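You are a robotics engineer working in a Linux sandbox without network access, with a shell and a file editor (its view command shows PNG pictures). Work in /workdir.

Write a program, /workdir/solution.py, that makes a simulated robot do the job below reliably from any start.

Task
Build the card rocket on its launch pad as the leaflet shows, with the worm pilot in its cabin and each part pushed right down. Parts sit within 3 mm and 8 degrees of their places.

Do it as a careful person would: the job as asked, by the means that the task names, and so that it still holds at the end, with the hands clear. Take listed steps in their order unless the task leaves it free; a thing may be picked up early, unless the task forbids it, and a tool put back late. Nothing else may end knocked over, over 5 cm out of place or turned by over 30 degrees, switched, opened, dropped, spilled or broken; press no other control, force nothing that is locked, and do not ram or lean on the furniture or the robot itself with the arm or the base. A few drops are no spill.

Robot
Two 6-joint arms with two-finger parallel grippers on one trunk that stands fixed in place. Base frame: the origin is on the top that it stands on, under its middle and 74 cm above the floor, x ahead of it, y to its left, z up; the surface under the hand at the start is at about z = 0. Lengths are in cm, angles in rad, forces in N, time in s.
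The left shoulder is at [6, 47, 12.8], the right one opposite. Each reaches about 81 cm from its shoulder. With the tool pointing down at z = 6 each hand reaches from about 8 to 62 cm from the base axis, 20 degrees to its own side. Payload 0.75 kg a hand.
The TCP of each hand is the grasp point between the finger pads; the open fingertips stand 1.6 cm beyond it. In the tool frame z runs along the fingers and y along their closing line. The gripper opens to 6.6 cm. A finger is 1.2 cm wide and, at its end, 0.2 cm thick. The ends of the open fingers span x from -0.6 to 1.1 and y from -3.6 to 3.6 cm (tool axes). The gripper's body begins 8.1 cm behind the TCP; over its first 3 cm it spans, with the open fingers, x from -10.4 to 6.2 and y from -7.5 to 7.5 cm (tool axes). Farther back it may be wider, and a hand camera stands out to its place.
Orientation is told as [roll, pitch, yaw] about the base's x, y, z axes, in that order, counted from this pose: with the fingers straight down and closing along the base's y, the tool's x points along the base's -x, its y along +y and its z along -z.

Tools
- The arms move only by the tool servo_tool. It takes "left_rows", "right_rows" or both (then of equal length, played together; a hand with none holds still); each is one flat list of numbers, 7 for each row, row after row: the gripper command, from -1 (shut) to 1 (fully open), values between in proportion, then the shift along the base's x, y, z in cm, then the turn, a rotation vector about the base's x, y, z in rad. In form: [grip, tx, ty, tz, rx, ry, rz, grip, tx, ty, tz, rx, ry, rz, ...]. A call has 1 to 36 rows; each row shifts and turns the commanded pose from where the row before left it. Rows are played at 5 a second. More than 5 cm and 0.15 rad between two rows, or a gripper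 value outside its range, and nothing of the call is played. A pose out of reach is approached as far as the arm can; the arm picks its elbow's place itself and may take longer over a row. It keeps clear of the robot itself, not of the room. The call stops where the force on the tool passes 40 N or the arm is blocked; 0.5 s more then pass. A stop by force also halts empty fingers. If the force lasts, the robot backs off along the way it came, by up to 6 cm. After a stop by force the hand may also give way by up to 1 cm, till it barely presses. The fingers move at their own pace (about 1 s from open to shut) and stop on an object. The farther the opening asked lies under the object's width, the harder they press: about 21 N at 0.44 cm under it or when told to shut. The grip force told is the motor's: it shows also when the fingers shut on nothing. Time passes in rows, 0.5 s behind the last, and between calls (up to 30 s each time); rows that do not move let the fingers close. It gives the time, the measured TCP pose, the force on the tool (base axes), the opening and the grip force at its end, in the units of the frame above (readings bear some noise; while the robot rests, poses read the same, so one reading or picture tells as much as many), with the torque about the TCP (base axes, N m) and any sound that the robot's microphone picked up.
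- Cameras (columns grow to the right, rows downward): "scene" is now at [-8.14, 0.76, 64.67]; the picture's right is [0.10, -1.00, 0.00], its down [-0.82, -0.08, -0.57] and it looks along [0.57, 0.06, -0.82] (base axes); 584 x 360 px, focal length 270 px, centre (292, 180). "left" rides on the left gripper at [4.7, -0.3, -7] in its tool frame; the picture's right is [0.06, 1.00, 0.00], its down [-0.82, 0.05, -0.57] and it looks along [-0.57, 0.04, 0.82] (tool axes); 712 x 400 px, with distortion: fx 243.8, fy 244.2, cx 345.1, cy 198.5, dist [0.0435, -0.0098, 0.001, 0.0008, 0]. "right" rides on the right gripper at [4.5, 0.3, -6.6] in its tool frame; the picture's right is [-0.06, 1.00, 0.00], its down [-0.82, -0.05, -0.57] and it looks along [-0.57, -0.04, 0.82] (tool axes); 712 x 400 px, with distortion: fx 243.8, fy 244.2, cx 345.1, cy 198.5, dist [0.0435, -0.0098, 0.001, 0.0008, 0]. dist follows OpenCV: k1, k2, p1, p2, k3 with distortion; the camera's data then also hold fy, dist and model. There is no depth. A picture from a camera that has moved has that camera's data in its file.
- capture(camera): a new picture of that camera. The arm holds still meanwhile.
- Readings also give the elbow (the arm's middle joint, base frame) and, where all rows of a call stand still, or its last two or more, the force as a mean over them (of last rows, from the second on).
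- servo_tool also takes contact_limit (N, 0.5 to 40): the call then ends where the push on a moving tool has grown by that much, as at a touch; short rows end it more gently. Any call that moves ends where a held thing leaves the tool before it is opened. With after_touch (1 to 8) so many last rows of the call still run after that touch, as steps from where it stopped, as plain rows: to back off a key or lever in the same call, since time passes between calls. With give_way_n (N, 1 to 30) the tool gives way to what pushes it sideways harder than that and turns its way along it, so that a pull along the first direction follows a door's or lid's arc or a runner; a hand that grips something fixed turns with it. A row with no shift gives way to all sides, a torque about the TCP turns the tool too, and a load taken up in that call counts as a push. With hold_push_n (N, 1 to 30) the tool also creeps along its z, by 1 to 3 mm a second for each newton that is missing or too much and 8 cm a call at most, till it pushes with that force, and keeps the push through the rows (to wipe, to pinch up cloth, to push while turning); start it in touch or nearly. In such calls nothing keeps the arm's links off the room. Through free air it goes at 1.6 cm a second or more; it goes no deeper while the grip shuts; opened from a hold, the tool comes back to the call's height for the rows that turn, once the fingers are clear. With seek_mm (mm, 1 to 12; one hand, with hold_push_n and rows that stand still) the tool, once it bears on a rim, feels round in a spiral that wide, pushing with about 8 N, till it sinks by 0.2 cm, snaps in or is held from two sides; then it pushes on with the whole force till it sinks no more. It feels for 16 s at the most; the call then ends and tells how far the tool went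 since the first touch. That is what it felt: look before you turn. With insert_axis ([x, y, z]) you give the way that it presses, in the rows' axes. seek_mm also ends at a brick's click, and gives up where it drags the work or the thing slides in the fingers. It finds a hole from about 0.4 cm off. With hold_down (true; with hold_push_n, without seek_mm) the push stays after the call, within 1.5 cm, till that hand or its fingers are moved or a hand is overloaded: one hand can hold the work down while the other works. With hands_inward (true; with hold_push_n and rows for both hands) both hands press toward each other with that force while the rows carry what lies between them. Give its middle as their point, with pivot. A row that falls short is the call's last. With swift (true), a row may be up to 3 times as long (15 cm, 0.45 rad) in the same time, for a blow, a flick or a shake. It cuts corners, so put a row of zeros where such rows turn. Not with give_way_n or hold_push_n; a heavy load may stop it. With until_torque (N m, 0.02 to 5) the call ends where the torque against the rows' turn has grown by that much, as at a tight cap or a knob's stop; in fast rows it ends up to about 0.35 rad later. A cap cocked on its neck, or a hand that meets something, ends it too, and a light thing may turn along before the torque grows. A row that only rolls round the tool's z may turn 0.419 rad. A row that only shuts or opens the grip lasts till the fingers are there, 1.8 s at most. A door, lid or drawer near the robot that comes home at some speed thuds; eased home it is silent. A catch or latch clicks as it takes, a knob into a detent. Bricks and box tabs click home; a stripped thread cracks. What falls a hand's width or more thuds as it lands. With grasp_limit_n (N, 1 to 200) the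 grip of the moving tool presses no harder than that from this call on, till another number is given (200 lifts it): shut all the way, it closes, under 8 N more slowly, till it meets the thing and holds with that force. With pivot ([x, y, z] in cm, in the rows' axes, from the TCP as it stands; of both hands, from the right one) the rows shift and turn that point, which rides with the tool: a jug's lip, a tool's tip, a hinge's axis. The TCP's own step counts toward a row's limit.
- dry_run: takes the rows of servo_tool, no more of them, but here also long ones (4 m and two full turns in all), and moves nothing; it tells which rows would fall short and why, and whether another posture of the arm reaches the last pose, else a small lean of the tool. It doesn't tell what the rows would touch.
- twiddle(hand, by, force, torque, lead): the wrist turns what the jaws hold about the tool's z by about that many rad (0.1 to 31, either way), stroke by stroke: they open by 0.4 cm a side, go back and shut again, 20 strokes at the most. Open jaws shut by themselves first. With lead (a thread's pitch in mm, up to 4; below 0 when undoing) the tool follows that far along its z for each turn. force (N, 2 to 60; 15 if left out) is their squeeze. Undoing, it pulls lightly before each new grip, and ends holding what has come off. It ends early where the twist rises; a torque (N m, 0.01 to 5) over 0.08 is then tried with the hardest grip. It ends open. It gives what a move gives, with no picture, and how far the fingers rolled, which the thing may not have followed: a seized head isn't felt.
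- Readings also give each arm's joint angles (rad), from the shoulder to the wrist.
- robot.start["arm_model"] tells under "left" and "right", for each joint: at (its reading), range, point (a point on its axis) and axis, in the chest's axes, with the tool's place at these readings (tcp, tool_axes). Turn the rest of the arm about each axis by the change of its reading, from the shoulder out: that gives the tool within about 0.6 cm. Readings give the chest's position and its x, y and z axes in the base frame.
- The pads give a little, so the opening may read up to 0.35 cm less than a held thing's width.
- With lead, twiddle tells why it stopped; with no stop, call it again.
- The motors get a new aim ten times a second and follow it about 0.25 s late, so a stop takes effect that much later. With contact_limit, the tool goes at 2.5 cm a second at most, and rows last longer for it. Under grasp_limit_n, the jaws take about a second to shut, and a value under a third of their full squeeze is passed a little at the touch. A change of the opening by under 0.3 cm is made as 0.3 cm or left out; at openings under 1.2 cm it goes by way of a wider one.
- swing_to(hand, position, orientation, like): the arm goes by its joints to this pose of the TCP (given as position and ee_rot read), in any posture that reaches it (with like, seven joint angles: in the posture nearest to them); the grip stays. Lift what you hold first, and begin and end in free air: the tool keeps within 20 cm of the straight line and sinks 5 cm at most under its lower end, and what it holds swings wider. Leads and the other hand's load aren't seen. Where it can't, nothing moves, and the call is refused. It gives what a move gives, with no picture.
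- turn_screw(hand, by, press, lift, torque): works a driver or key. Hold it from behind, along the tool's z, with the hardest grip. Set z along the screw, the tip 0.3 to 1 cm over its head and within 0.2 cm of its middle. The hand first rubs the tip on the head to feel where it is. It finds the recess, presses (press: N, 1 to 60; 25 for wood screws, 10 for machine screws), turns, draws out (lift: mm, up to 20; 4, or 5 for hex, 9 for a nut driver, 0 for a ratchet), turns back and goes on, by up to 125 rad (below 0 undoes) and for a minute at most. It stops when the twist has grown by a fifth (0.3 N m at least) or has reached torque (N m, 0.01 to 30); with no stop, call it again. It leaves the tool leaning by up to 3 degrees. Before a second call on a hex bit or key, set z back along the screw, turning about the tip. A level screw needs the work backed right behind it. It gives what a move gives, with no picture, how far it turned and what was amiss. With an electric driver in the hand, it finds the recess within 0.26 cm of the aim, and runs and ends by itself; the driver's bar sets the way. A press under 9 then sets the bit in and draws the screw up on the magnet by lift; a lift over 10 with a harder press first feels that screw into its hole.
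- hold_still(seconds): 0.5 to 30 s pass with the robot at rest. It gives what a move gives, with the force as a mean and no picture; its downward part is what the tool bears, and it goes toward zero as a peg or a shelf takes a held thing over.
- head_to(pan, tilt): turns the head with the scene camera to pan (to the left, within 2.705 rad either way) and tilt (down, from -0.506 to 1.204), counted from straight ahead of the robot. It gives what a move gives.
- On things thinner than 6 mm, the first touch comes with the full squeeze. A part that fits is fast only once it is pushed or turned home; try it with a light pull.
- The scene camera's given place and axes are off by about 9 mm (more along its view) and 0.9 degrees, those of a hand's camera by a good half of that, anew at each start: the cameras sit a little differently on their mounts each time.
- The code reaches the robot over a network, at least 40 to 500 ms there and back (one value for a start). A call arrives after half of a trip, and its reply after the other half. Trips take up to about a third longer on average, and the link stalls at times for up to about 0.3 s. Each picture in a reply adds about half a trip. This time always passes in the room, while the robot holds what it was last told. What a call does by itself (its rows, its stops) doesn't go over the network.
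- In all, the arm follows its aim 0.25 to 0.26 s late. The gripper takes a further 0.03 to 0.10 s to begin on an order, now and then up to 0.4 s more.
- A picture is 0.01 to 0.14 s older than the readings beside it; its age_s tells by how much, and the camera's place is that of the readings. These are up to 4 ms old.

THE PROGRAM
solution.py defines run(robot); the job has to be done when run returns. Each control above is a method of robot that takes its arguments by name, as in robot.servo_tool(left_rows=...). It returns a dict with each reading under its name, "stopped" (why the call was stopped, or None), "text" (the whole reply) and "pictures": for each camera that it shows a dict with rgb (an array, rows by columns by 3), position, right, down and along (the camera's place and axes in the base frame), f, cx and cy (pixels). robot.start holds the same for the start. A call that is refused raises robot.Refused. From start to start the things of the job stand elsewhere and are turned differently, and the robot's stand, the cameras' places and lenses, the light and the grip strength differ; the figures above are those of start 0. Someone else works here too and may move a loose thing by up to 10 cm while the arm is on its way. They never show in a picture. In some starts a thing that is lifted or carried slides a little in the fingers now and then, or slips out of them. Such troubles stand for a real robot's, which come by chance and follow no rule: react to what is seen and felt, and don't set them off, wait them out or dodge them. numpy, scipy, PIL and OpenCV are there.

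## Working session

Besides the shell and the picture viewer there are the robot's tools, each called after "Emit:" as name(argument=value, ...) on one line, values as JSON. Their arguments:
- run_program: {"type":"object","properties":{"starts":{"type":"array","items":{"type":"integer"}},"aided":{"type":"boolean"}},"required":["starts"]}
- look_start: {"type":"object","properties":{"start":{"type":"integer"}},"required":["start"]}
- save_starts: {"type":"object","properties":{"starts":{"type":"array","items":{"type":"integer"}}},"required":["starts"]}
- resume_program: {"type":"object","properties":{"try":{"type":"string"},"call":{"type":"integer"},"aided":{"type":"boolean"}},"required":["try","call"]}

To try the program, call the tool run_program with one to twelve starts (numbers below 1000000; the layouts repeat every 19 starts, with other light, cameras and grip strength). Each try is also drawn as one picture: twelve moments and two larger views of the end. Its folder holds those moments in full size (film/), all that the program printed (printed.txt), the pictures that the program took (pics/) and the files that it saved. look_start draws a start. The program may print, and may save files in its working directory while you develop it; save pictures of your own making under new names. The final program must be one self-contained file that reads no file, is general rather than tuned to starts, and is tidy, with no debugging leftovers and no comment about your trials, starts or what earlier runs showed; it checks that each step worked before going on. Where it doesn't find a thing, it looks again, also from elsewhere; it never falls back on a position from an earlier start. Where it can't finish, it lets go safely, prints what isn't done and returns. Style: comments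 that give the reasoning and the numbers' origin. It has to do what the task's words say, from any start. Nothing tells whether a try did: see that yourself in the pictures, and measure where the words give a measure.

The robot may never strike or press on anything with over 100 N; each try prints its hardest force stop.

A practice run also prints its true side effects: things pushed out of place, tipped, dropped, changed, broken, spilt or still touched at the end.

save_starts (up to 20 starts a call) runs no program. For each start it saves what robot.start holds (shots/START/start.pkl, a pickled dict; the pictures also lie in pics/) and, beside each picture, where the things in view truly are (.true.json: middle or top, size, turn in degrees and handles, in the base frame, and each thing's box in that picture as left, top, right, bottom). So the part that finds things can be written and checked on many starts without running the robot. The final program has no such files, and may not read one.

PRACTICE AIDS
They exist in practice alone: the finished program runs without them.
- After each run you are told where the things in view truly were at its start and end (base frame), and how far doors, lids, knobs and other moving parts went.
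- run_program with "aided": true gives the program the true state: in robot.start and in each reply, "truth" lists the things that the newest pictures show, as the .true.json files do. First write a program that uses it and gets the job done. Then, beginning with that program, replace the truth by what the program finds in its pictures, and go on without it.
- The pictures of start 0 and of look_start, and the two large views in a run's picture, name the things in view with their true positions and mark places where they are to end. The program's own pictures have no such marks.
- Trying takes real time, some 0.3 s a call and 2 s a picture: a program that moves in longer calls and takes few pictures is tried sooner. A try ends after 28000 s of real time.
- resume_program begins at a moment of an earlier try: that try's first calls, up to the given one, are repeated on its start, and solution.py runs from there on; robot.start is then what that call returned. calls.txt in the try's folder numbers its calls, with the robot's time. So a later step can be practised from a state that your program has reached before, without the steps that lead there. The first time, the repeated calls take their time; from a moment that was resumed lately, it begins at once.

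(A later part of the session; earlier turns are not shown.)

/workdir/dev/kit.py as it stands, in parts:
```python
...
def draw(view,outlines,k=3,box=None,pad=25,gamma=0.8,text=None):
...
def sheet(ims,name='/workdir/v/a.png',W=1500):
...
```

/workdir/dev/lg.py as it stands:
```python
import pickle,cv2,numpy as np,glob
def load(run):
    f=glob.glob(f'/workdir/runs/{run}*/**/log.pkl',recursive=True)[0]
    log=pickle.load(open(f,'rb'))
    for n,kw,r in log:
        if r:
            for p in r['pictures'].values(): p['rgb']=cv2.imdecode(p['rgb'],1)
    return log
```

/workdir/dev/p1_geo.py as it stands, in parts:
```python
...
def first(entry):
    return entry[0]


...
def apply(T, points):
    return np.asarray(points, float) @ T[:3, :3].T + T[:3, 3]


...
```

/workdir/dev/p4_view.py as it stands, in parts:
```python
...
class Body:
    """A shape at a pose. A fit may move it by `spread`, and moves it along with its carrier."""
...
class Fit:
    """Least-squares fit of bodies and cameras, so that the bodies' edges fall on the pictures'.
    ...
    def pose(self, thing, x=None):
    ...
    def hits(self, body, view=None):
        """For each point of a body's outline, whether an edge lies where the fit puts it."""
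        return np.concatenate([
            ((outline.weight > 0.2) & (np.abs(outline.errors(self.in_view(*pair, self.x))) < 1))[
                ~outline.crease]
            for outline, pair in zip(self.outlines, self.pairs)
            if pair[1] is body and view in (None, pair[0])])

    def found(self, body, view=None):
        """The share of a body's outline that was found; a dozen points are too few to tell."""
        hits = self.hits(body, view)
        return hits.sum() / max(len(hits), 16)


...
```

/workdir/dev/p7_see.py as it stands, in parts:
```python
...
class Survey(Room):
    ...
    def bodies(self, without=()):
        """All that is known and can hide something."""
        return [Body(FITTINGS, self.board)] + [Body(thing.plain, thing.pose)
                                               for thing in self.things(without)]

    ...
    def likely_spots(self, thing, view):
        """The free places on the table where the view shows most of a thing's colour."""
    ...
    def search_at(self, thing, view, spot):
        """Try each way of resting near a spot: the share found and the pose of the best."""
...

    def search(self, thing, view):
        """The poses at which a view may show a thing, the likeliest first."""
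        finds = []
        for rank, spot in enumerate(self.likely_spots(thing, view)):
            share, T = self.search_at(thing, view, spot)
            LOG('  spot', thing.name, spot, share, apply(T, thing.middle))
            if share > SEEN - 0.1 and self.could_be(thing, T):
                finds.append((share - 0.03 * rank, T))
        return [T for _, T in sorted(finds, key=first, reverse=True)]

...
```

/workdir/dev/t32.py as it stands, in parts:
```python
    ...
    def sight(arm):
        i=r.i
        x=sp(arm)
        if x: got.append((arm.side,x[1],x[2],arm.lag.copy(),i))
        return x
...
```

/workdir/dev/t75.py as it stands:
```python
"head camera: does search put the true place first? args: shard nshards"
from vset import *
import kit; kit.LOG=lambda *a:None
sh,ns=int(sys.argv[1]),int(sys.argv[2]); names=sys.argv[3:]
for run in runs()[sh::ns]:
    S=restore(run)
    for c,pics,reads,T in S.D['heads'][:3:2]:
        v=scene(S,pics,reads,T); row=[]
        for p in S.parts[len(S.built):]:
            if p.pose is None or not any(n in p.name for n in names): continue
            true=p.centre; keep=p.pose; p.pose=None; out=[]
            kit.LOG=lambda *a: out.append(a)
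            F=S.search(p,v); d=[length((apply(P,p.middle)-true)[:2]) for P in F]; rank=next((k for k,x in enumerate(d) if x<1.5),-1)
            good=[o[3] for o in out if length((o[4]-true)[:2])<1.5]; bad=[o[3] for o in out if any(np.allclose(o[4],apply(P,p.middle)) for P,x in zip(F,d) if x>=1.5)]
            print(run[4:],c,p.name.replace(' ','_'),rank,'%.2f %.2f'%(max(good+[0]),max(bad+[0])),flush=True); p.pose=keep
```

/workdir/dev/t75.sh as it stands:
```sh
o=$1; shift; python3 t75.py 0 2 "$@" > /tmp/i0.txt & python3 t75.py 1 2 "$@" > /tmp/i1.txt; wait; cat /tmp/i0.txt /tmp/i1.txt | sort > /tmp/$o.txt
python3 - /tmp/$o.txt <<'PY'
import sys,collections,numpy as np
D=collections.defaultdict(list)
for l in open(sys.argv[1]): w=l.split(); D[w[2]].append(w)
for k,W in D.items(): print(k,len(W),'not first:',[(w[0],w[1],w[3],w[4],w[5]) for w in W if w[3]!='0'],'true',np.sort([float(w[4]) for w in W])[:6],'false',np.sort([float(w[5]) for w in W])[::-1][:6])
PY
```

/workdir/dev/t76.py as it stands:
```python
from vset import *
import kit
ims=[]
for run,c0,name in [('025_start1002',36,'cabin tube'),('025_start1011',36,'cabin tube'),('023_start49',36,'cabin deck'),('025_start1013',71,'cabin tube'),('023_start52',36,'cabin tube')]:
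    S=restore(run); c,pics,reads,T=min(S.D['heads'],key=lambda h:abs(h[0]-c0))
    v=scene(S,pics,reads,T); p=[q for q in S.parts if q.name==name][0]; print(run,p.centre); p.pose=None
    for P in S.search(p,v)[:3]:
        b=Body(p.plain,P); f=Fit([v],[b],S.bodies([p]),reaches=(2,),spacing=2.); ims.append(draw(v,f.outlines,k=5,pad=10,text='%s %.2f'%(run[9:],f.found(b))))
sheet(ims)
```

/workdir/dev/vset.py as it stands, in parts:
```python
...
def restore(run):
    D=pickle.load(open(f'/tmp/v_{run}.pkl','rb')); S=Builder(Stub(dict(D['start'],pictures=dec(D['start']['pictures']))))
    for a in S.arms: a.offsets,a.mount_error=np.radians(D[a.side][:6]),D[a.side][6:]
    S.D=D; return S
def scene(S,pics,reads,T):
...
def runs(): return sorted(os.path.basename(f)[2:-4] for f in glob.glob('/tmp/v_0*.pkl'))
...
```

```bash
cd /workdir/dev; cat p9_job.py; cat e7.py rec.py mk.sh
```

```text
# ---------------------------------------------------------------- building

LIGHT_GRIP = 10         # holds every round part, and does not squash the card tubes
FIRM_GRIP = 200         # for the cards: held by their faces they take no harm, but swing easily


class Builder(Planner):
    """Takes each part, brings it over the rocket and pushes it home."""

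    @staticmethod
    def feel_load(arm):
        if arm.opening < 0.1:           # a card reads 0.2
            part, arm.load = arm.load[0], None
            part.pose = None
            raise Trouble(f"the {part.name} has slipped out of the fingers")

    @staticmethod
    def slid(held):
        """Where a load may be: as it was, or slid or swung between the fingers."""
        return [turned(shifted(held, along * Z), pitch * Y, PINCH)
                for along, pitch in [(0, 0), (0.6, 0), (0, 0.25), (0, -0.25), (-0.6, 0)]]

    def check_load(self, arm):
        """See how a part sits in the fingers."""
        self.feel_load(arm)
        part, held = arm.load
        if not part.round:
            return                      # its own camera sees a card edge on
        view, tries = arm.look(), []
        for T in self.slid(held):
            body = Body(part.shape, view.tool @ T, loose(0.3, 0.12, yaw=0.1 * part.marked))
            fit = Fit([view], [body], reaches=(12, 8, 5, 3, 2, 2))
            tries.append((fit.found(body), inverse(view.tool) @ fit.pose(body)))
            if tries[-1][0] > 0.7:
                break
        share, now = max(tries, key=first)
        LOG('in hand', part.name, share, apply(now, part.pinch * Z) - apply(held, part.pinch * Z), gap(held, now)[3:], arm.opening)
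        if share > 0.4:
            arm.load = part, now

    def pick(self, arm, part, grasp):
        part.tried.append((arm, part.pose @ grasp))
        self.park(self.other(arm))
        arm.set_opening(opening_for(part))
        joints = arm.posture(part.pose @ grasp)
        self.go(arm, arm.posture(part.pose @ grasp @ pose(at=-BACK_OFF * Z), joints))
        # A last look, in this arm's own reckoning: the part may have been moved meanwhile.
        view = arm.look()
        for earlier in part.views:
            earlier.spread = AGREEMENT
        body = Body(part.shape, part.pose,
                    loose(0.3, 0.05, yaw=0.1 * (part.marked or not part.round)))
        fit = Fit([view] + part.views, [body], self.bodies([part]), spacing=2.0)
        LOG('hover', fit.found(body, view), gap(part.pose, fit.pose(body)))
        if fit.found(body, view) < 0.4:
            raise Trouble(f"the {part.name} is no longer where it was")
        part.pose, part.views = fit.pose(body), []
        if part.rack is None:
            part.rack = part.pose
        take = part.pose @ grasp
        arm.move(take @ pose(at=-2 * Z))
        arm.settle(take, 0.08)
        arm.set_opening(0, grasp_limit_n=LIGHT_GRIP if part.round else FIRM_GRIP)
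        LOG('took', arm.miss(take, PINCH), arm.opening)
        if not max(part.width - 0.6, 0.1) < arm.opening < part.width + 0.4:
            arm.set_opening(opening_for(part))
            raise Trouble(f"the fingers did not get the {part.name}")
        # The fingers centre what they shut on, and turn a card square to them.
        held = inverse(arm.tool) @ part.pose
        held = turned(held, gap(held, inverse(grasp))[3:] * [1, 0, not part.round], PINCH)
        arm.load, arm.attempts = (part, shifted(held, -apply(held, part.pinch * Z)[1] * Y)), 0
        arm.move(shifted(arm.tool, self.rise(part, part.pose) * Z), 0.6)
        self.check_load(arm)

    @staticmethod
    def let_go(arm):
        part, held = arm.load
        part.pose, arm.load = arm.tool @ held, None
        arm.set_opening(opening_for(part))
        arm.move(arm.tool @ pose(at=-BACK_OFF * Z), 1.0)

    def set_aside(self, part):
        """Put a part down on the table so that it can be taken anew."""
        plan = self.detour(part)
        if not plan:
            raise Trouble(f"the {part.name} cannot be turned the right way")
        _, arm, grasp, place = plan
        LOG('aside', part.name, arm.side, plan[0], 'put', (place @ grasp)[:3, 2], (place @ grasp)[:3, 0], 'at', place[:3, 3], place[:3, 2])
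        if not arm.load:
            self.pick(arm, part, grasp)
        self.park(self.other(arm))
        self.go(arm, arm.posture(shifted(place, 3 * Z) @ grasp))
        self.check_load(arm)
        goal = place @ inverse(arm.load[1])
        arm.settle(shifted(goal, (0.6 if part.round else 1.5) * Z), 0.1)   # the racks are 1.1 deep
        arm.push_down(goal, PINCH, 0.3)
        self.let_go(arm)

    def bring(self, arm, put):
        """Carry the load over the rocket, with the other hand's camera watching from the side."""
        part, watcher = arm.load[0], self.other(arm)
        seat = self.pad.pose @ part.seat
        joint = apply(seat, (min(part.touch, 3) + 1) * Z)
        self.park(watcher)
        self.go(arm, arm.posture(shifted(put, self.rise(part, seat) * Z)))
        self.check_load(arm)
        watcher.set_opening(FULL_OPENING)
        # It looks along the closing line, which is across the carrying hand's own line of sight.
        if not self.aim(watcher, joint, 18, watcher.azimuth(joint), 0.85,
                        more=arm.solids(arm.posture(put, arm.joints)), facing=put[:3, 1]):
            raise Trouble(f"the {watcher.side} camera cannot get a view of the rocket")

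    def pair_of_views(self, arm):
        own, side = arm.look(), self.other(arm).look()
        side.spread = AGREEMENT
        return own, side

    def measure(self, arm, views, part, guesses):
        """Fit the rocket, and a part near one of some poses, in both hands' pictures.

        Returns the part's pose, and that of its seat with the least turn, as this arm reckons.
        """
        hiding = [Body(FITTINGS, self.board), Body(HAND, views[0].tool)]
        hiding += [Body(*finger) for finger in arm.fingers(views[0].tool)]
        pad = Body(self.pad.plain, self.pad.pose, loose(0.3, 0.005, yaw=0.02))
        rocket = [pad] + [Body(built.shape, built.pose, carrier=pad) for built in self.built]
        top, tries = rocket[-1], []
        if self.built:
            top.spread = loose(0.06, 0.005)
        for T in guesses:
            # A card can swing in the fingers, but they keep its faces square to them.
            body = Body(part.shape, T, loose(0.3, 0.08, yaw=0.08 * bool(part.period)))
            if arm.load and not part.round:
                body.spread[[3, 5]] = 0.015
            fit = Fit(views, rocket + [body], hiding, reaches=(10, 6, 4, 2, 2))
            tries.append((fit.found(body), fit, body))
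            LOG('measure', *['%.2f/%d' % (fit.found(b, v), len(fit.hits(b, v))) for b in (pad, top, body) for v in views], 'pad', gap(self.pad.pose, fit.pose(pad)), 'part', gap(T, fit.pose(body)), 'side', gap(views[1].pose, fit.pose(views[1]))[:3])
            if min(fit.found(body, view) for view in views) > 0.7:
                break
        share, fit, body = max(tries, key=first)
        DEBUG(fit)
        if max(fit.found(pad), fit.found(top)) < 0.5:
            raise Trouble("the rocket is no longer where it was")
        if fit.found(top) < 0.25 and len(fit.hits(top)) > 60:
            raise Trouble(f"the {self.built.pop().name} has come off the rocket")
        if share < 0.4:
            raise Trouble(f"the {part.name} cannot be made out over the rocket")
        seat = fit.pose(pad) @ part.seat
        if self.built and self.built[-1].round:
            seat[:2, 3] = apply(fit.pose(top), self.built[-1].middle)[:2]
        self.move_pad(fit.pose(pad))
        return fit.pose(body), part.nearest(seat, fit.pose(body))

    def take_aim(self, arm):
        """The tool's pose that puts its load in its seat, from a look at both."""
        self.feel_load(arm)
        part, held = arm.load
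        views = self.pair_of_views(arm)
        guesses = [views[0].tool @ T for T in self.slid(held)]
        guesses += [shifted(guesses[0], rise * Z) for rise in (0.7, 1.4)]   # if it has caught
        now, seat = self.measure(arm, views, part, guesses)
        arm.load = part, inverse(views[0].tool) @ now
        LOG('slide', part.name, apply(arm.load[1], part.pinch * Z) - apply(held, part.pinch * Z), gap(held, arm.load[1])[3:])
        return seat @ inverse(arm.load[1])

    def insert(self, arm, put):
        """Line the load up over the rocket and push it home; if it catches, lift and aim anew."""
        part = arm.load[0]
        arm.attempts += 1
        self.bring(arm, put)
        x, y, _ = (self.pad.pose @ part.seat)[:3, :3].T
        # Cards catch at the slot's ends, and the slit tube on the cards unless it is square to them.
        wiggle = (0.25 * x, 0.25 * y, 0.04 * (part.paint == BLUE)) if part.round else (0.45 * x, 0, 0)
        catch, pushes, pushed = part.touch, 0, False
        for looks in range(14):
            goal = self.take_aim(arm)
            foot = arm.load[1][:3, 3]
            miss, askew = arm.miss(goal, foot), length(gap(arm.tool, goal)[3:])
            LOG('off', miss, gap(arm.tool, goal)[3:])
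            height = -miss[2]
            if pushed:
                # Past the lead-in, what is still high is better pressed than held.
                entered = height < min(part.touch - 0.5, 0.6) and (part.round or pushes > 2)
                if askew < 0.08 and (height < 0.2 or entered):
                    return self.let_go(arm)
                catch, pushed = min(height + 0.6, part.touch), False
                if part.round or askew > 0.08:
                    catch = part.touch
                arm.move(shifted(arm.tool, (catch + 1.1 - height) * Z), 0.6)
            # The lead-ins are 2 mm wide; steering takes out what is left of that.
            elif height > catch + 1.4 or length(miss[:2]) > 0.15 or askew > 0.025 + 0.004 * looks:
                arm.settle(shifted(goal, (catch + 0.8) * Z), 0.06, foot)
            else:
                # The orange card only passes the red one at first; they lock at 2.4.
                arm.push_down(goal, foot, min(part.touch - 0.3, 2.1), wiggle)
                pushes, pushed = pushes + 1, True
        raise Trouble(f"the {part.name} does not go in")

    def misfit(self, arm, part):
        """How a part that has been let go is off its place: its middle's shift, its tilt and turn."""
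        home = part.nearest(self.pad.pose @ part.seat, part.pose)
        guesses = [home, part.pose] + [shifted(home, share * part.touch * Z) for share in (0.5, 1)]
        part.pose, seat = self.measure(arm, self.pair_of_views(arm), part, guesses)
        off = inverse(seat) @ part.pose
        spun = heading(off[:, 0])
        LOG('placed', part.name, apply(off, part.middle) - part.middle, math.degrees(tilt_of(off)), math.degrees(spun), TRUE(self, part))
        return apply(off, part.middle) - part.middle, tilt_of(off), abs(spun)

    def press(self, arm, part, firm):
        """Press on a round part with the fingertips, set so far apart that they centre on its top."""
        top, room = apply(part.pose, 2 * part.half[2] * Z), self.room_for(arm)
        poses = [tool_pose([0, 0, 0], yaw, lean) for yaw in np.arange(24) * math.pi / 12
                 for lean in np.arange(-2, 7) * 0.1]
        poses = [shifted(T, top - apply(T, PINCH)) for T in poses]
        for T in sorted(poses, key=lambda T: effort(arm, T) + 0.1 * length(gap(T, arm.tool)[3:])):
            joints = arm.posture(T @ pose(at=-4 * Z))
            if joints is not None and arm.posture(T, joints) is not None and room(joints) > 1.5:
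                break
        else:
            raise Trouble(f"no room to press the {part.name} down")
        arm.set_opening(min(1.25 * part.half[0], 3.0))
        self.go(arm, joints)
        arm.settle(shifted(T, 0.8 * Z), 0.1)
        # They bear 1 cm inside a tube, and 2 cm below the cone's tip.
        arm.push_down(shifted(T, -3 * Z), PINCH, 2.5, firm=firm)
        # Left as they are, they would be wedged there and take the part along.
        arm.set_opening(2.0 if part.hollow else FULL_OPENING)
        arm.move(shifted(T, Z), 0.6)
        arm.move(T @ pose(at=-3 * Z))
        arm.set_opening(FULL_OPENING)

    def seat(self, arm, part):
        """See that a part is right down and square; press it if it is not."""
        shift, tilt, spun = self.misfit(arm, part)
        for firm in (5, 8):
            # A tilt low in the rocket moves the cone's middle by 2 to 3 mm for each degree.
            down = shift[2] < 0.1 and (tilt < 0.018 or part.faced)
            entered = shift[2] < part.touch - 0.3 and tilt < 0.1 and spun < 0.1
            if part.round and entered and not down:
                self.press(arm, part, firm)
                shift, tilt, spun = self.misfit(arm, part)
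        # 3 mm and 8 degrees are allowed; the rest is for the error of measuring.
        if length(shift) > 0.26 or tilt > 0.08 or spun > 0.1:
            raise Trouble(f"the {part.name} does not sit right")
        part.pose = part.nearest(self.pad.pose @ part.seat, part.pose)
        self.built.append(part)

    def advance(self):
        """Put the next part on the rocket, or at least get it into a pose from which that works."""
        part = self.parts[len(self.built)]
        for arm in self.arms:
            if arm.load and (arm.load[0] is not part or arm.attempts > 1):
                self.set_aside(arm.load[0])
        self.update(self.look_round())
        if not self.holder(part):
            self.locate(part)
        plan = self.plan(part, self.seats(part))
        if not plan:
            return self.set_aside(part)
        _, arm, grasp, place = plan
        LOG('plan', part.name, arm.side, plan[0], 'put', (place @ grasp)[:3, 2], (place @ grasp)[:3, 0], 'at', place[:3, 3])
        if not arm.load:
            self.pick(arm, part, grasp)
        self.insert(arm, place @ grasp)
        self.seat(arm, part)

    def withdraw(self, arm):
        """After trouble, get clear: with a load straight up, without one back along the fingers."""
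        arm.play([arm.joints + arm.lag] * 3)
        if arm.load:
            self.attempt(self.feel_load, arm)
        for _ in range(5):
            if self.room_for(arm)(arm.joints) < 1.5:
                arm.move(shifted(arm.tool, 2 * (Z if arm.load else -arm.tool[:3, 2])), 0.7)

    def attempt(self, step, *args):
        try:
            step(*args)
        except (Trouble, self.robot.Refused) as trouble:
            print(f"Setback: {trouble}.")
            LOG('TROUBLE', trouble)
            return False
        return True

    def get_clear(self):
        for arm in self.arms:
            self.attempt(self.withdraw, arm)

    def build(self):
        for pan in (0.3, -0.3, 0.0):
            if self.attempt(self.prepare):
                break
            self.get_clear()
            self.robot.head_to(pan=pan, tilt=0.95)
        else:
            return
        best, rounds = 0, 0
        while len(self.built) < len(self.parts) and rounds < 8:
            if not self.attempt(self.advance):
                self.get_clear()
            best, rounds = (len(self.built), 0) if len(self.built) > best else (best, rounds + 1)

    def finish(self):
        """Put down whatever is still held, take the hands away and tell what is left."""
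        for arm in self.arms:
            if arm.load:
                self.attempt(self.set_aside, arm.load[0])
        for arm in self.arms:
            self.attempt(self.park, arm)
        missing = [part.name for part in self.parts[len(self.built):]]
        print(f"Not in place: {', '.join(missing)}." if missing else "The rocket is built.")


def TRUE(S,part):
    T={}
    for n,kw,r in S.robot.log[-8:]:
        if r.get('truth'): T=r['truth']
    pad=[t for t in T if t['name']=='launch pad']; ts=[t for t in T if t['name'] in part.name]
    if not pad or not ts: return None
    return [((np.array(t['centre'])-pad[0]['centre']-part.seat[:3,3]-part.middle+[0,0,1.5]).round(2).tolist(),t['yaw']-pad[0]['yaw'],t['tilt']) for t in ts]
def run(robot):
    robot=Rec(robot)
    try:
        S=Builder(robot); S.build(); S.finish(); LOG('BUILT',len(S.built))
    except Exception:
        import traceback; LOG(traceback.format_exc())
    finally: robot.save()
_OUT=[]
def LOG(*a):
    import sys,time
    np.set_printoptions(precision=3,suppress=True,linewidth=220)
    a=[round(float(v),3) if isinstance(v,(float,np.floating)) else v for v in a]
    if _OUT: print('[%d]'%len(_OUT[1].log),*a,file=_OUT[0],flush=True)
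    else: print(*a)
class Rec:
    "development only: keeps every call and reply"
    def __init__(s,robot):
        s._r=robot; s.start=robot.start; s.Refused=robot.Refused; s.log=[('start',{},s._slim(robot.start))]; s.truth={}
        s._note_truth(robot.start); _OUT[:]=[open('out.txt','w'),s]
    def _note_truth(s,r):
        for t in r.get('truth',[]): s.truth[t['name']+(str(int(t['centre'][1]<s.mid(r))) if t['name']=='fin card' else '')]=t
    def mid(s,r): return 0
    def _slim(s,r):
        r=dict(r); r['pictures']={k:{kk:(cv2.imencode('.png',np.ascontiguousarray(vv))[1] if kk=='rgb' else vv) for kk,vv in v.items()} for k,v in r.get('pictures',{}).items()}
        return r
    def __getattr__(s,n):
        f=getattr(s._r,n)
        def g(**kw):
            r=f(**kw); s.log.append((n,kw,s._slim(r))); s._note_truth(r); return r
        return g
    def save(s):
        import pickle
        pickle.dump(s.log,open('log.pkl','wb'))
def DEBUG(fit): pass
#!/bin/bash
# mk.sh experiment.py : pieces + recorder + experiment -> solution.py
cd /workdir/dev; cat p[0-9]_*.py rec.py "$@" > ../solution.py; python3 -c "import ast;ast.parse(open('../solution.py').read())"
```

```bash
cd /workdir/dev; python3 - <<'E'
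s=open('p7_see.py').read()
s=s.replace('''    def search(self, thing, view):
        """The poses at which a view may show a thing, the likeliest first."""
        finds = []
        for rank, spot in enumerate(self.likely_spots(thing, view)):
            share, T = self.search_at(thing, view, spot)
''','''    def unhidden(self, thing, T, view):
        """The share of a thing's outline that other things leave in sight."""
        body = Body(thing.plain, T)
        shown, whole = (len(Fit([view], [body], hiding, reaches=(2,)).hits(body))
                        for hiding in (self.bodies([thing]), ()))
        return shown / max(whole, 1)

    def search(self, thing, view):
        """The poses at which a view may show a thing, the likeliest first."""
        finds = []
        for rank, spot in enumerate(self.likely_spots(thing, view)):
            share, T = self.search_at(thing, view, spot)
            share *= min(1, 2 * self.unhidden(thing, T, view))      # a sliver fits any edge
''')
open('p7_see.py','w').write(s)
E
ls /tmp/v_*.pkl | wc -l; time timeout 550 bash t75.sh s3 cabin
```

```text
37
cabin_deck 48 not first: [] true [0.7  0.76 0.77 0.77 0.78 0.78] false [0. 0. 0. 0. 0. 0.]
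cabin_tube 74 not first: [('start1002', '272', '1', '0.86', '0.97'), ('start1002', '36', '1', '0.86', '0.97'), ('start1011', '36', '1', '0.89', '0.97')] true [0.79 0.82 0.82 0.84 0.84 0.85] false [0.97 0.97 0.97 0.74 0.73 0.73]
real	2m2.556s
user	3m53.977s
sys	0m2.753s
```

```bash
cd /workdir/dev; sed -i "s/^for run,c0,name in .*/for run,c0,name in [('025_start1002',36,'cabin tube'),('025_start1011',36,'cabin tube')]:/; s/pad=10/pad=30/" t76.py; timeout 200 python3 t76.py
```

```text
025_start1002 [31.2 20.2  4.1]
  spot cabin tube [31.  21.   3.3] 0.849 [31.462 20.417  4.334]
  spot cabin tube [36.  23.   3.3] 0.861 [31.763 20.576  3.925]
  spot cabin tube [61.  28.   2.4] 0.973 [66.084 25.184  2.719]
  spot cabin tube [43.  23.   3.3] 0.593 [44.842 20.195  3.399]
  spot cabin tube [51.  25.   2.4] 0.25 [49.245 21.177  4.604]
  spot cabin tube [61.  40.   2.4] 0.524 [56.119 38.837  3.58 ]
025_start1011 [35.6 10.1  4.1]
  spot cabin tube [37.  10.   3.3] 0.887 [34.674  9.973  4.945]
  spot cabin tube [ 56.  -32.    2.4] 0.97 [ 59.755 -29.576   2.946]
  spot cabin tube [0.  4.  2.4] 0.519 [0.401 6.351 2.056]
  spot cabin tube [15.  45.   2.4] 0.48 [12.731 43.033  2.338]
  spot cabin tube [ 45.  -45.    2.4] 0.338 [ 46.293 -47.692   3.666]
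  spot cabin tube [12.   4.   2.4] 0.523 [10.517  6.667  2.891]
```

View /workdir/v/a.png

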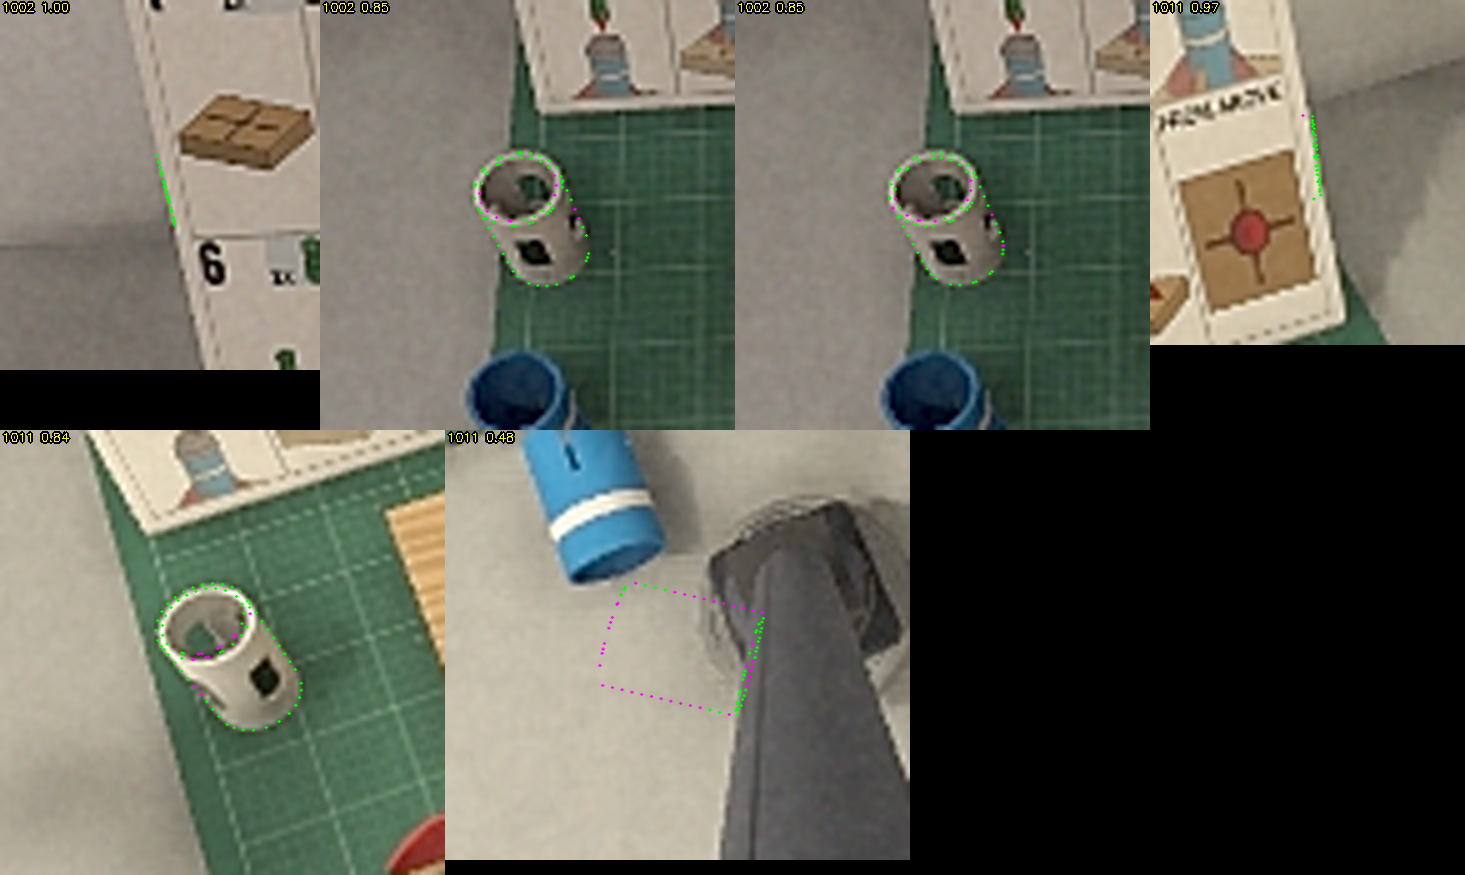

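```bash
cd /workdir/dev; sed -i 's/share \*= min(1, 2 \* self.unhidden(thing, T, view))      # a sliver/share *= min(1, 1.5 * self.unhidden(thing, T, view))    # a sliver/' p7_see.py; time timeout 570 bash t75.sh s4 cabin card worm
```

```text
cabin_deck 48 not first: [] true [0.7  0.76 0.77 0.77 0.78 0.78] false [0. 0. 0. 0. 0. 0.]
cabin_tube 74 not first: [] true [0.79 0.82 0.82 0.84 0.84 0.85] false [0.87 0.74 0.73 0.73 0.73 0.73]
worm_pilot 74 not first: [('start1007', '265', '-1', '0.30', '0.00'), ('start1007', '36', '-1', '0.40', '0.00')] true [0.3  0.4  0.61 0.62 0.64 0.64] false [0. 0. 0. 0. 0. 0.]
orange_fin_card 37 not first: [] true [0.79 0.86 0.87 0.88 0.88 0.89] false [0. 0. 0. 0. 0. 0.]
red_fin_card 37 not first: [] true [0.81 0.82 0.84 0.86 0.87 0.87] false [0. 0. 0. 0. 0. 0.]
real	2m37.998s
user	5m1.360s
sys	0m3.083s
```

```bash
cd /workdir/dev; cat p5_arm.py p6_room.py
```

```text
# ---------------------------------------------------------------- arms

DOWN = np.diag([-1.0, 1.0, -1.0])       # tool axes at roll = pitch = yaw = 0
JOINTS = [0, 1, 3, 4, 5, 6]             # the third of the seven readings is a dummy
FULL_OPENING = 6.6
PINCH = np.array([0.25, 0.0, 1.2])      # the fingers toe in, so they bear here, near their tips
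# Friction keeps each joint this far behind its command: half the slack measured on reversing it.
TRAIL = np.array([0.003, 0.019, 0.007, 0.004, 0.003, 0.004])


class Trouble(Exception):
    """A step did not work."""


def tool_pose(at, yaw, lean, roll=0.0):
    """The tool pointing down, leant so that the fingers reach out along the yaw."""
    return pose(turn(yaw * Z) @ turn(-lean * Y) @ turn(roll * X) @ DOWN, at)


def between(A, B, share):
    g = gap(A, B) * share
    return pose(turn(g[3:]) @ A[:3, :3], A[:3, 3] + g[:3])


def box_points(low, high, step):
    """Points on the faces of a box, at most `step` apart."""
    axes = [np.linspace(a, b, math.ceil((b - a) / step) + 1) for a, b in zip(low, high)]
    points = np.array(list(itertools.product(*axes)))
    return points[((points == low) | (points == high)).any(1)]


def finger_points():
    corners = np.array([[(x, y, z) for x in (x0, (x0 + x1) / 2, x1) for y in (y0, y1)]
                        for z, x0, x1, y0, y1 in WHOLE_FINGER])
    return np.concatenate([np.linspace(a, b, 6).reshape(-1, 3)
                           for a, b in zip(corners, corners[1:])])


HAND_POINTS = np.concatenate([box_points(*box, 2.6) for box in HAND_BOXES])
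FINGER_POINTS = finger_points()


def hand_points(opening):
    finger = FINGER_POINTS + opening / 2 * Y
    return np.concatenate([finger, finger * [1, -1, 1], HAND_POINTS])


class Arm:
    """One arm. Its `joints` and poses are true ones: the readings plus calibrated offsets."""

    def __init__(self, robot, side):
        self.robot, self.side = robot, side
        start = robot.start
        model = start["arm_model"][side]
        chest = pose(np.array(start["chest axes"]).T, start["chest position"])
        self.rest = np.array(model["at"])[JOINTS]
        self.limits = np.array(model["range"])[JOINTS]
        self.axes = unit(np.array(model["axis"])[JOINTS]) @ chest[:3, :3].T
        self.points = apply(chest, np.array(model["point"])[JOINTS])
        self.rest_tool = chest @ pose(
            Rotation.from_matrix(np.array(model["tool_axes"]).T).as_matrix(), model["tcp"])
        self.shoulder = self.points[1]
        self.wrist = apply(inverse(self.rest_tool), self.points[4])     # in tool axes
        self.offsets, self.mount_error = np.zeros(6), np.zeros(6)
        self.lag = np.zeros(6)          # command minus reading
        self.grip = 1.0
        self.load = None                # the part that it holds, and that part's pose in the tool
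        self.attempts = 0               # to put this load in its place
        self.hear(start)
        self.first_view = View(start["pictures"][side])
        self.given_mount = inverse(self.chain(self.read)[0]) @ self.first_view.pose
        # High up beside the board it is out of the head camera's and the other arm's way.
        aside = self.shoulder * [1, 0.7, 0] + [22, 0, 24]
        self.parked = self.posture(tool_pose(aside, self.azimuth(aside), 0.1))

    def links(self, joints):
        """The tool's pose, each joint's axis and a point on each axis."""
        R, shift, axes, points = np.eye(3), np.zeros(3), [], []
        for axis, point, angle in zip(self.axes, self.points, joints - self.rest):
            axes.append(R @ axis)
            points.append(R @ point + shift)
            R = R @ turn(axis * angle)
            shift = points[-1] - R @ point
        return pose(R, shift) @ self.rest_tool, np.array(axes), np.array(points)

    def chain(self, joints):
        """The tool's pose, and the matrix that turns joint steps into its shift and turn."""
        T, axes, points = self.links(joints)
        return T, np.vstack([np.cross(axes, T[:3, 3] - points).T, axes.T])

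    def solve(self, T, joints):
        """The joint angles near the given ones that put the tool at T, or None."""
        for _ in range(25):
            here, slopes = self.chain(joints)
            miss = gap(here, T)
            if length(miss[:3]) < 1e-3 and length(miss[3:]) < 1e-4:
                return joints
            step = np.linalg.lstsq(slopes, miss, rcond=None)[0]
            joints = joints + step * min(1, 0.5 / np.abs(step).max())
        return None

    def azimuth(self, point):
        return heading(point - self.shoulder)

    def stretch(self, T):
        """Shoulder to wrist; the arm is straight at 60.6."""
        return length(apply(T, self.wrist) - self.shoulder)

    def posture(self, T, near=None):
        """Joint angles for a pose, well within reach and the joints' ranges, or None."""
        if not 16 < self.stretch(T) < 58.5:
            return None
        seed = near
        if near is None:
            swung = wrap(self.azimuth(apply(T, self.wrist)) - self.azimuth(self.points[4]))
            seed = np.array([self.rest[0] + swung * self.axes[0, 2], 0.0, 1.5, 0.0, 1.4, 0.0])
            seed[5] = -gap(self.chain(seed)[0], T)[3:] @ T[:3, 2]
        joints = self.solve(T, seed)
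        if joints is None:
            return None
        if near is None:
            if joints[4] < 0:
                joints = joints * [1, 1, 1, 1, -1, 1] + [0, 0, 0, math.pi, 0, math.pi]
            joints = wrap(joints)
        return joints if self.leeway(joints) > 0 else None

    def leeway(self, joints):
        """How far a posture is from the stops and from where control is lost.

        That is at a straight elbow, with the wrist's two rolls in line, or the wrist over the waist.
        """
        inside = np.minimum(joints - self.limits[:, 0], self.limits[:, 1] - joints).min()
        outward = length((self.links(joints)[2][4] - self.shoulder)[:2])
        return min(inside - 0.1, joints[2] - 0.5, joints[4] - 0.25, (outward - 10) / 30)

    def room(self, joints, points, solids):
        """How far the forearm, and points that ride with the tool, stay from solids."""
        T, _, hinges = self.links(joints)
        return min(clearance(apply(T, points), solids),
                   clearance(np.linspace(hinges[2], hinges[4], 7), solids) - LIMB)

    def solids(self, joints=None):
        T, _, hinges = self.links(self.joints if joints is None else joints)
        forearm = hinges[4] - hinges[2]
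        return hand_solids(T) + [box(pose(turn(swing(Z, forearm)), hinges[2]),
                                     [-LIMB, -LIMB, 0], [LIMB, LIMB, length(forearm)])]

    def hear(self, reply):
        def reading(name):
            return np.array(reply[f"{self.side}_{name}"], float)
        T = pose(Rotation.from_euler("xyz", reading("ee_rot")).as_matrix() @ DOWN,
                 reading("position"))
        # Angles read in steps of 0.1 degree (0.0005 rad rms), the position in steps of 0.1 mm.
        joints = reading("joint angles")[JOINTS]
        here, slopes = self.chain(joints)
        sureness = np.repeat([0.1, 1.0], 3)
        self.read = joints + np.linalg.lstsq(
            np.vstack([slopes * sureness[:, None], np.eye(6)]),
            np.r_[gap(here, T) * sureness, np.zeros(6)], rcond=None)[0]
        self.opening, self.force = float(reading("opening")), reading("wrist_force")

    @property
    def joints(self):
        return self.read + self.offsets

    @property
    def tool(self):
        return self.chain(self.joints)[0]

    @property
    def mount(self):
        return self.given_mount @ nudge(self.mount_error)

    def fingers(self, T, shapes=FINGERS):
        return [(shape, T @ pose(at=side * self.opening / 2 * Y))
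                for shape, side in zip(shapes, (1, -1))]

    def look(self):
        """A picture from the hand's camera, with the readings and the tool's pose that go with it."""
        view = View(self.robot.capture(camera=self.side)["pictures"][self.side],
                    self.first_view.white)
        view.read = self.solve(view.pose @ inverse(self.given_mount), self.read)
        view.tool = self.chain(view.read + self.offsets)[0]
        view.pose = view.tool @ self.mount
        view.fingers = self.fingers(inverse(self.mount))
        return view

    def play(self, commands, **options):
        """Send the command through true joint positions."""
        poses = [self.chain(q - self.offsets)[0] for q in [self.joints + self.lag] + commands]
        rows = []
        for A, B in zip(poses, poses[1:]):
            step = gap(A, B)
            count = math.ceil(max(length(step[:3]) / 4.9, length(step[3:]) / 0.148, 1))
            rows += [[float(self.grip)] + (step / count).tolist()] * count
        for begin in range(0, len(rows), 36):
            flat = [value for row in rows[begin:begin + 36] for value in row]
            reply = self.robot.servo_tool(**{f"{self.side}_rows": flat}, **options)
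            self.hear(reply)
            reason = reply["stopped"] or "out of reach" * ("out of reach" in reply["text"])
            if reason:
                self.lag = np.zeros(6)  # the robot has taken its command back to where it is
                # A part that the fingers only press on counts as held, and is meant to stay.
                if self.load or "left the tool" not in reason:
                    raise Trouble(f"the {self.side} arm stopped ({reason})")
                return self.play(commands[-1:], **options)
        self.lag = commands[-1] - self.joints

    def follow(self, path):
        """Go through joint positions, leading each joint by its trail."""
        self.lag = lead = np.clip(self.lag, -TRAIL, TRAIL)
        commands = []
        for before, q in zip([self.joints] + path, path):
            step = q - before
            lead = lead + (np.sign(step) * TRAIL - lead) * np.minimum(np.abs(step) / 0.001, 1)
            commands.append(q + lead)
        self.play(commands)
        self.lag = lead                 # what it misses by beyond that is sag, and stays

    def sweep(self, stops):
        """Joint positions on straight lines between stops, about 3 cm of the tool's way apart."""
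        path = []
        for a, b in zip(stops, stops[1:]):
            count = math.ceil(max(np.abs((b - a) / [0.06, 0.06, 0.08, 0.12, 0.12, 0.13]).max(), 1))
            path += list(np.linspace(a, b, count + 1)[1:]) + [b]    # a pause keeps the corner
        return path[:-1]

    def move(self, goal, pace=1.5):
        """Take the tool along a straight line, by `pace` cm a row."""
        start, path = self.tool, [self.joints]
        step = gap(start, goal)
        count = math.ceil(max(length(step[:3]) / pace, length(step[3:]) / 0.08, 1))
        for k in range(1, count + 1):
            path.append(self.solve(between(start, goal, k / count), path[-1]))
            if path[-1] is None:
                raise Trouble(f"the {self.side} arm cannot reach that far")
        self.follow(path[1:])

    def steer(self, shifts, turns=0 * Z, point=PINCH):
        """Shift the command itself, and turn it about a point. Sideways the tool follows to 0.5 mm."""
        T, slopes = self.chain(self.joints)
        shifts, turns = np.atleast_2d(shifts, turns)
        steps = np.hstack([shifts - np.cross(turns, T[:3, :3] @ point), turns])
        self.play(list(self.joints + self.lag + np.linalg.solve(slopes, steps.T).T))

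    def miss(self, goal, point):
        return apply(goal, point) - apply(self.tool, point)

    def settle(self, goal, within, point=PINCH):
        """Bring a point of the tool down on its goal, never up: the shoulder has 2 cm of slack."""
        self.move(shifted(goal, np.clip(-self.miss(goal, point)[2], 0.25, 0.8) * Z), 0.6)
        for _ in range(10):
            miss = self.miss(goal, point)
            miss[2] = np.clip(miss[2], -0.3, 0)
            if length(miss * [1, 1, 0.4]) < within:
                break
            self.steer(miss)
        LOG('settled', self.miss(goal, point), gap(self.tool, goal)[3:])

    def wiggle(self, along, across, twist):
        """Once round a small ellipse, twisting to and fro, so that what has caught slips in."""
        angles = np.linspace(0, 2 * math.pi, 13)[:, None]
        self.steer(np.vstack([np.sin(angles) * along + np.cos(angles) * across, 0 * Z]),
                   np.vstack([np.sin(2 * angles) * twist * Z, 0 * Z]))

    def push_down(self, goal, point, guided, wiggle=None, firm=3):
        """Go down till a goal is reached or `firm` steps have been blocked, then ease off.

        Below the height `guided` the work itself leads the tool, so it is hardly steered.
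        """
        blocks, easy, miss = 0, self.lag, self.miss(goal, point)
        wiggles = [wiggle] * 2 if wiggle else []
        for _ in range(40):
            # A push of 10 N bends the wrist by 2 degrees, which would wedge a tube. Tilts under
            # 0.012 are left alone, as the joints move in steps of half that.
            tilt = gap(self.tool, goal)[3:] * [1, 1, 0]
            self.steer((1.0 if -miss[2] > guided else 0.3) * miss * [1, 1, 0] - 0.3 * Z,
                       0.7 * tilt * (length(tilt) > 0.012), point)
            before, miss = miss, self.miss(goal, point)
            # The joints stick for some steps in free air too, but then the force reads under
            # 5 N. Each step against something solid adds about 3 N.
            force, sank = self.force[2], miss[2] - before[2] > 0.08
            blocked = force >= (9 if sank else 5)
            blocks = blocks + 1 if blocked else 0 if sank else blocks
            if force < 5:
                easy = self.lag
            LOG('push', blocks, miss, gap(self.tool, goal)[3:], self.force)
            if miss[2] > (-0.15 if blocks else 0.2) or blocks >= firm or force > 5 + 3.5 * firm:
                break
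            if blocked and wiggles:
                self.wiggle(*wiggles.pop())
                LOG('push', 9, self.miss(goal, point), gap(self.tool, goal)[3:], self.force)
        self.play([self.joints + easy])

    def set_opening(self, width, **options):
        self.grip = np.clip(2 * width / FULL_OPENING - 1, -1, 1)
        self.play([self.joints + self.lag] * 3, **options)


# ---------------------------------------------------------------- the room

LIMB = 4.0      # half the forearm's thickness, with its motors
WALL = -58.0    # the wall on the right stands at y = -60 or beyond; the elbow is 2 cm thicker


def box(T, low, high):
    """A solid: the pose of its middle, its half sizes, and whether it is round about its z."""
    low, high = np.array(low, float), np.array(high, float)
    return T @ pose(at=(low + high) / 2), (high - low) / 2, False


def hand_solids(tool):
    open_fingers = [([-2.5, -6.5, -8], [2.5, 6.5, -2]), ([-1.5, -5, -2], [1.5, 5, 1.6])]
    return [box(tool, *corners) for corners in HAND_BOXES + open_fingers]


def clearance(points, solids):
    """The least distance from points to solids (below zero inside them)."""
    least = np.inf
    for T, half, is_round in solids:
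        p = np.abs((points - T[:3, 3]) @ T[:3, :3])
        beyond = (np.column_stack([np.hypot(p[:, 0], p[:, 1]), p[:, 2]]) - half[1:] if is_round
                  else p - half)
        outside = np.sqrt((np.maximum(beyond, 0) ** 2).sum(1))
        least = min(least, (outside + np.minimum(beyond.max(1), 0)).min())
    return least


class Room:
    """What is known of the table, and moving the arms without touching any of it."""

    def __init__(self, robot):
        self.robot = robot
        self.arms = [Arm(robot, side) for side in ("left", "right")]
        self.board = None               # the pose of the board: its mat, racks and leaflet
        self.pad, self.parts = make_pad(), make_parts()
        self.built = []                 # the parts that sit on the pad

    def other(self, arm):
        return self.arms[arm is self.arms[0]]

    def holder(self, thing):
        return next((arm for arm in self.arms if arm.load and arm.load[0] is thing), None)

    def things(self, without=()):
        """The pad and the parts, as far as they are known and not in a hand."""
        return [thing for thing in [self.pad] + self.parts
                if thing.pose is not None and not self.holder(thing) and thing not in without]

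    def on_rocket(self, place):
        return length((place - self.pad.pose)[:2, 3]) < 3

    def ground(self):
        solids = [box(pose(), [-200, -200, -10], [200, 200, 0])]
        if self.board is not None:
            solids.append(box(self.board, np.r_[-MAT_HALF, 0], np.r_[MAT_HALF, MAT_TOP]))
        return solids

    def fixtures(self):
        """The wall, the leaflet, the racks, and the robot's pole and bases with its own margin."""
        solids = [box(pose(), [-200, -200, 0], [200, WALL, 200]),
                  (pose(at=[-2, 0, 30]), np.array([6.0, 6.0, 30.0]), True)]
        solids += [(pose(at=arm.shoulder * [1, 1, 0]), np.array([9.5, 9.5, 19.0]), True)
                   for arm in self.arms]
        if self.board is not None:
            solids += [box(self.board @ LEAFLET, [0, -21, 0], [8, 21, 29.7])]
            solids += [box(self.board @ T, [-0.85, -5.5, 0], [0.85, 5.5, 2.3]) for T in RACKS]
        return solids

    def obstacles(self, without=()):
        return self.fixtures() + [thing.solid() for thing in self.things(without)]

    def floor(self, points, under=None):
        """The height of what a thing at these places stands on."""
        height = MAT_TOP * (np.abs(apply(inverse(self.board), points)[..., :2]) < MAT_HALF).all(-1)
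        if under is not self.pad and self.pad.pose is not None:
            on_pad = np.abs(apply(inverse(self.pad.pose), points)[..., :2]) < self.pad.half[:2]
            height = np.where(on_pad.all(-1), MAT_TOP + PAD_HEIGHT, height)
        return height

    def room_for(self, arm, more=()):
        """A function that tells how much room the arm and its load have in a posture."""
        points = hand_points(arm.opening)
        if arm.load:
            part, held = arm.load
            points = np.concatenate([points, apply(held, part.plain.points[::3])])
        solids = self.ground() + self.obstacles() + self.other(arm).solids() + list(more)
        return lambda joints: arm.room(joints, points, solids)

    def route(self, arm, goal):
        """Joint positions on a free way to a posture, or None."""
        room, start = self.room_for(arm), arm.joints
        ends = [(arm.chain(q)[0][:3, 3], room(q)) for q in (start, goal)]

        def free(joints):
            # Two centimetres cover the sag and the corners cut; near tight ends less must do.
            at = arm.chain(joints)[0][:3, 3]
            needed = min([2.0] + [had - 0.2 + 0.2 * length(at - end) for end, had in ends])
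            return arm.leeway(joints) > min(arm.leeway(start), 0) and room(joints) > needed
        # The straight way first, then ever wider detours, most of them upward.
        chance = np.random.default_rng(0)
        for size in np.linspace(0, 1, 300):
            detours = size * chance.normal([0, -0.3, -0.25, 0, 0, 0], [0.3, 0.3, 0.4, 0, 0.2, 0],
                                           (2, 6))
            stops = [start + detours[0], goal + detours[1]] if size else []
            if all(map(free, stops)):
                path = arm.sweep([start] + stops + [goal])
                if all(map(free, path[:-1])):
                    return path
        return None

    def go(self, arm, joints):
        path = None if joints is None else self.route(arm, joints)
        if path is None:
            raise Trouble(f"no free way for the {arm.side} arm")
        arm.follow(path)

    def park(self, arm):
        if np.abs(arm.parked - arm.joints).max() > 0.1:
            self.go(arm, arm.parked)

    def aim(self, arm, target, distance, yaw, lean, roll=0.0, margin=2.0, more=(), facing=None):
        """Point the arm's camera at a target, from as near the wished side as is free.

        With `facing`, it should look along that line, one way or the other. False if it cannot.
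        """
        room = self.room_for(arm, more)
        in_the_way = self.obstacles() + self.other(arm).solids() + list(more)
        # The fingers leave the picture free up to 0.45 rad from the tool's z; aim at the middle.
        sight, options = np.array([-math.sin(0.25), 0, math.cos(0.25)]), []
        for farther, aside, tilt in itertools.product(
                (0, 3, 7, 11), np.arange(-10, 11) * 0.2, np.arange(-5, 3) * 0.15):
            T = tool_pose([0, 0, 0], yaw + aside, min(lean + tilt, 1.0), roll)
            T = shifted(T, target - apply(T, arm.mount[:3, 3] + (distance + farther) * sight))
            cost = length([farther / 12, aside, tilt / 0.6])
            if facing is not None:
                cost += 5 * max(0.65 - abs(facing @ T[:3, :3] @ sight), 0)
            options.append((cost, T))
        for _, T in sorted(options, key=first):
            joints = arm.posture(T)
            line = target - np.arange(6, distance, 1.5)[:, None] * (T[:3, :3] @ sight)
            if joints is not None and clearance(line, in_the_way) > 1 and room(joints) > margin:
                path = self.route(arm, joints)
                if path:
                    arm.follow(path)
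                    return True
        return False
```

```bash
cd /workdir/dev; ./mk.sh e7.py; cat > t77.py <<'E'
from vset import *
import kit
ims=[]
S=restore([r for r in runs() if r.endswith('1007')][0]); c,pics,reads,T=S.D['heads'][0]
v=scene(S,pics,reads,T); p=[q for q in S.parts if 'worm' in q.name][0]; print(p.centre, p.pose[:3,2]); P=p.pose; p.pose=None
S.search(p,v)
for P in [P, S.search_at(p,v,apply(P,p.middle))[1]]:
    b=Body(p.plain,P); f=Fit([v],[b],S.bodies([p]),reaches=(2,),spacing=2.); ims.append(draw(v,f.outlines,k=8,pad=30,text='%.2f'%(f.found(b))))
sheet(ims)
E
timeout 100 python3 t77.py; grep -h "worm" ../runs/025_start1007/out.txt ../runs/02*_start1007/out.txt 2>/dev/null | head -20
```

```text
[ 23.5 -16.3   3.4] [0. 0. 1.]
  spot worm pilot [ 22.  -16.    3.3] 0.4 [ 22.988 -16.56    3.456]
[4]   spot worm pilot [ 22.  -16.    3.3] 0.667 [ 22.6   -16.776   3.467]
[36]   there worm pilot 0.476 [ 0.122 -0.041  0.046]
[36]   spot worm pilot [ 22.  -16.    3.3] 0.762 [ 24.261 -16.922   3.45 ]
[90]   there worm pilot 0.684 [-0.085 -0.091 -0.009]
[150]   there worm pilot 0.7 [-0.044 -0.033 -0.002]
[216]   there worm pilot 0.7 [-0.059 -0.053 -0.005]
[265]   there worm pilot 0.7 [-0.004  0.051 -0.004]
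[268] inspect worm pilot 0.897 [ 22.935 -16.268   3.675] 1.051
[270] inspect worm pilot 0.852 [ 23.159 -16.239   3.519] 0.026
[270] spin worm pilot 21.254 [2, 0, 1, 18, 20, 10, -3, -4, 9, 11, -1, -9, -13, -12, -13, -13, -13, -13, -11, -9, -8, -8, -7, -5, -4, -4, -2, -2, -2, -2, -1, 0, 0, 0, 0, 0, 0, 0, 1, 1, 3, 3]
[272] spin worm pilot 60.273 [58, 39, 3, -5, 10, 28, 12, -5, -12, -16, -15, -15, -14, -14, -12, -10, -8, -8, -7, -6, -5, -4, -2, -2, -2, -1, -1, 0, -1, -2, -2, -2, -2, -4, -4, 1, 8, 19, 5, -2, 1, 34]
[272] plan worm pilot right 0.116 take [ 0.203 -0.007 -0.979] put [ 0.175  0.093 -0.98 ] [-0.865 -0.46  -0.199] at [33.389 -0.152 13.   ] 1.0 38 1
[283] in hand worm pilot 0.802 [-0.11   0.017  0.168] [-0.001 -0.005  0.008] 1.98
[285] in hand worm pilot 0.703 [ 0.036 -0.007 -0.073] [ 0.002 -0.002  0.022] 1.98
[289] slide worm pilot [-0.032  0.003  0.072] [ 0.002  0.008 -0.014]
[293] slide worm pilot [-0.003 -0.002 -0.004] [-0.003 -0.     0.009]
[304] slide worm pilot [-0.013 -0.    -0.033] [ 0.002 -0.017  0.01 ]
[308] placed worm pilot [ 0.013 -0.025 -0.12 ] 0.674 0.143 [([0.0, -0.2, 0.0], -1.0, 0)]
```

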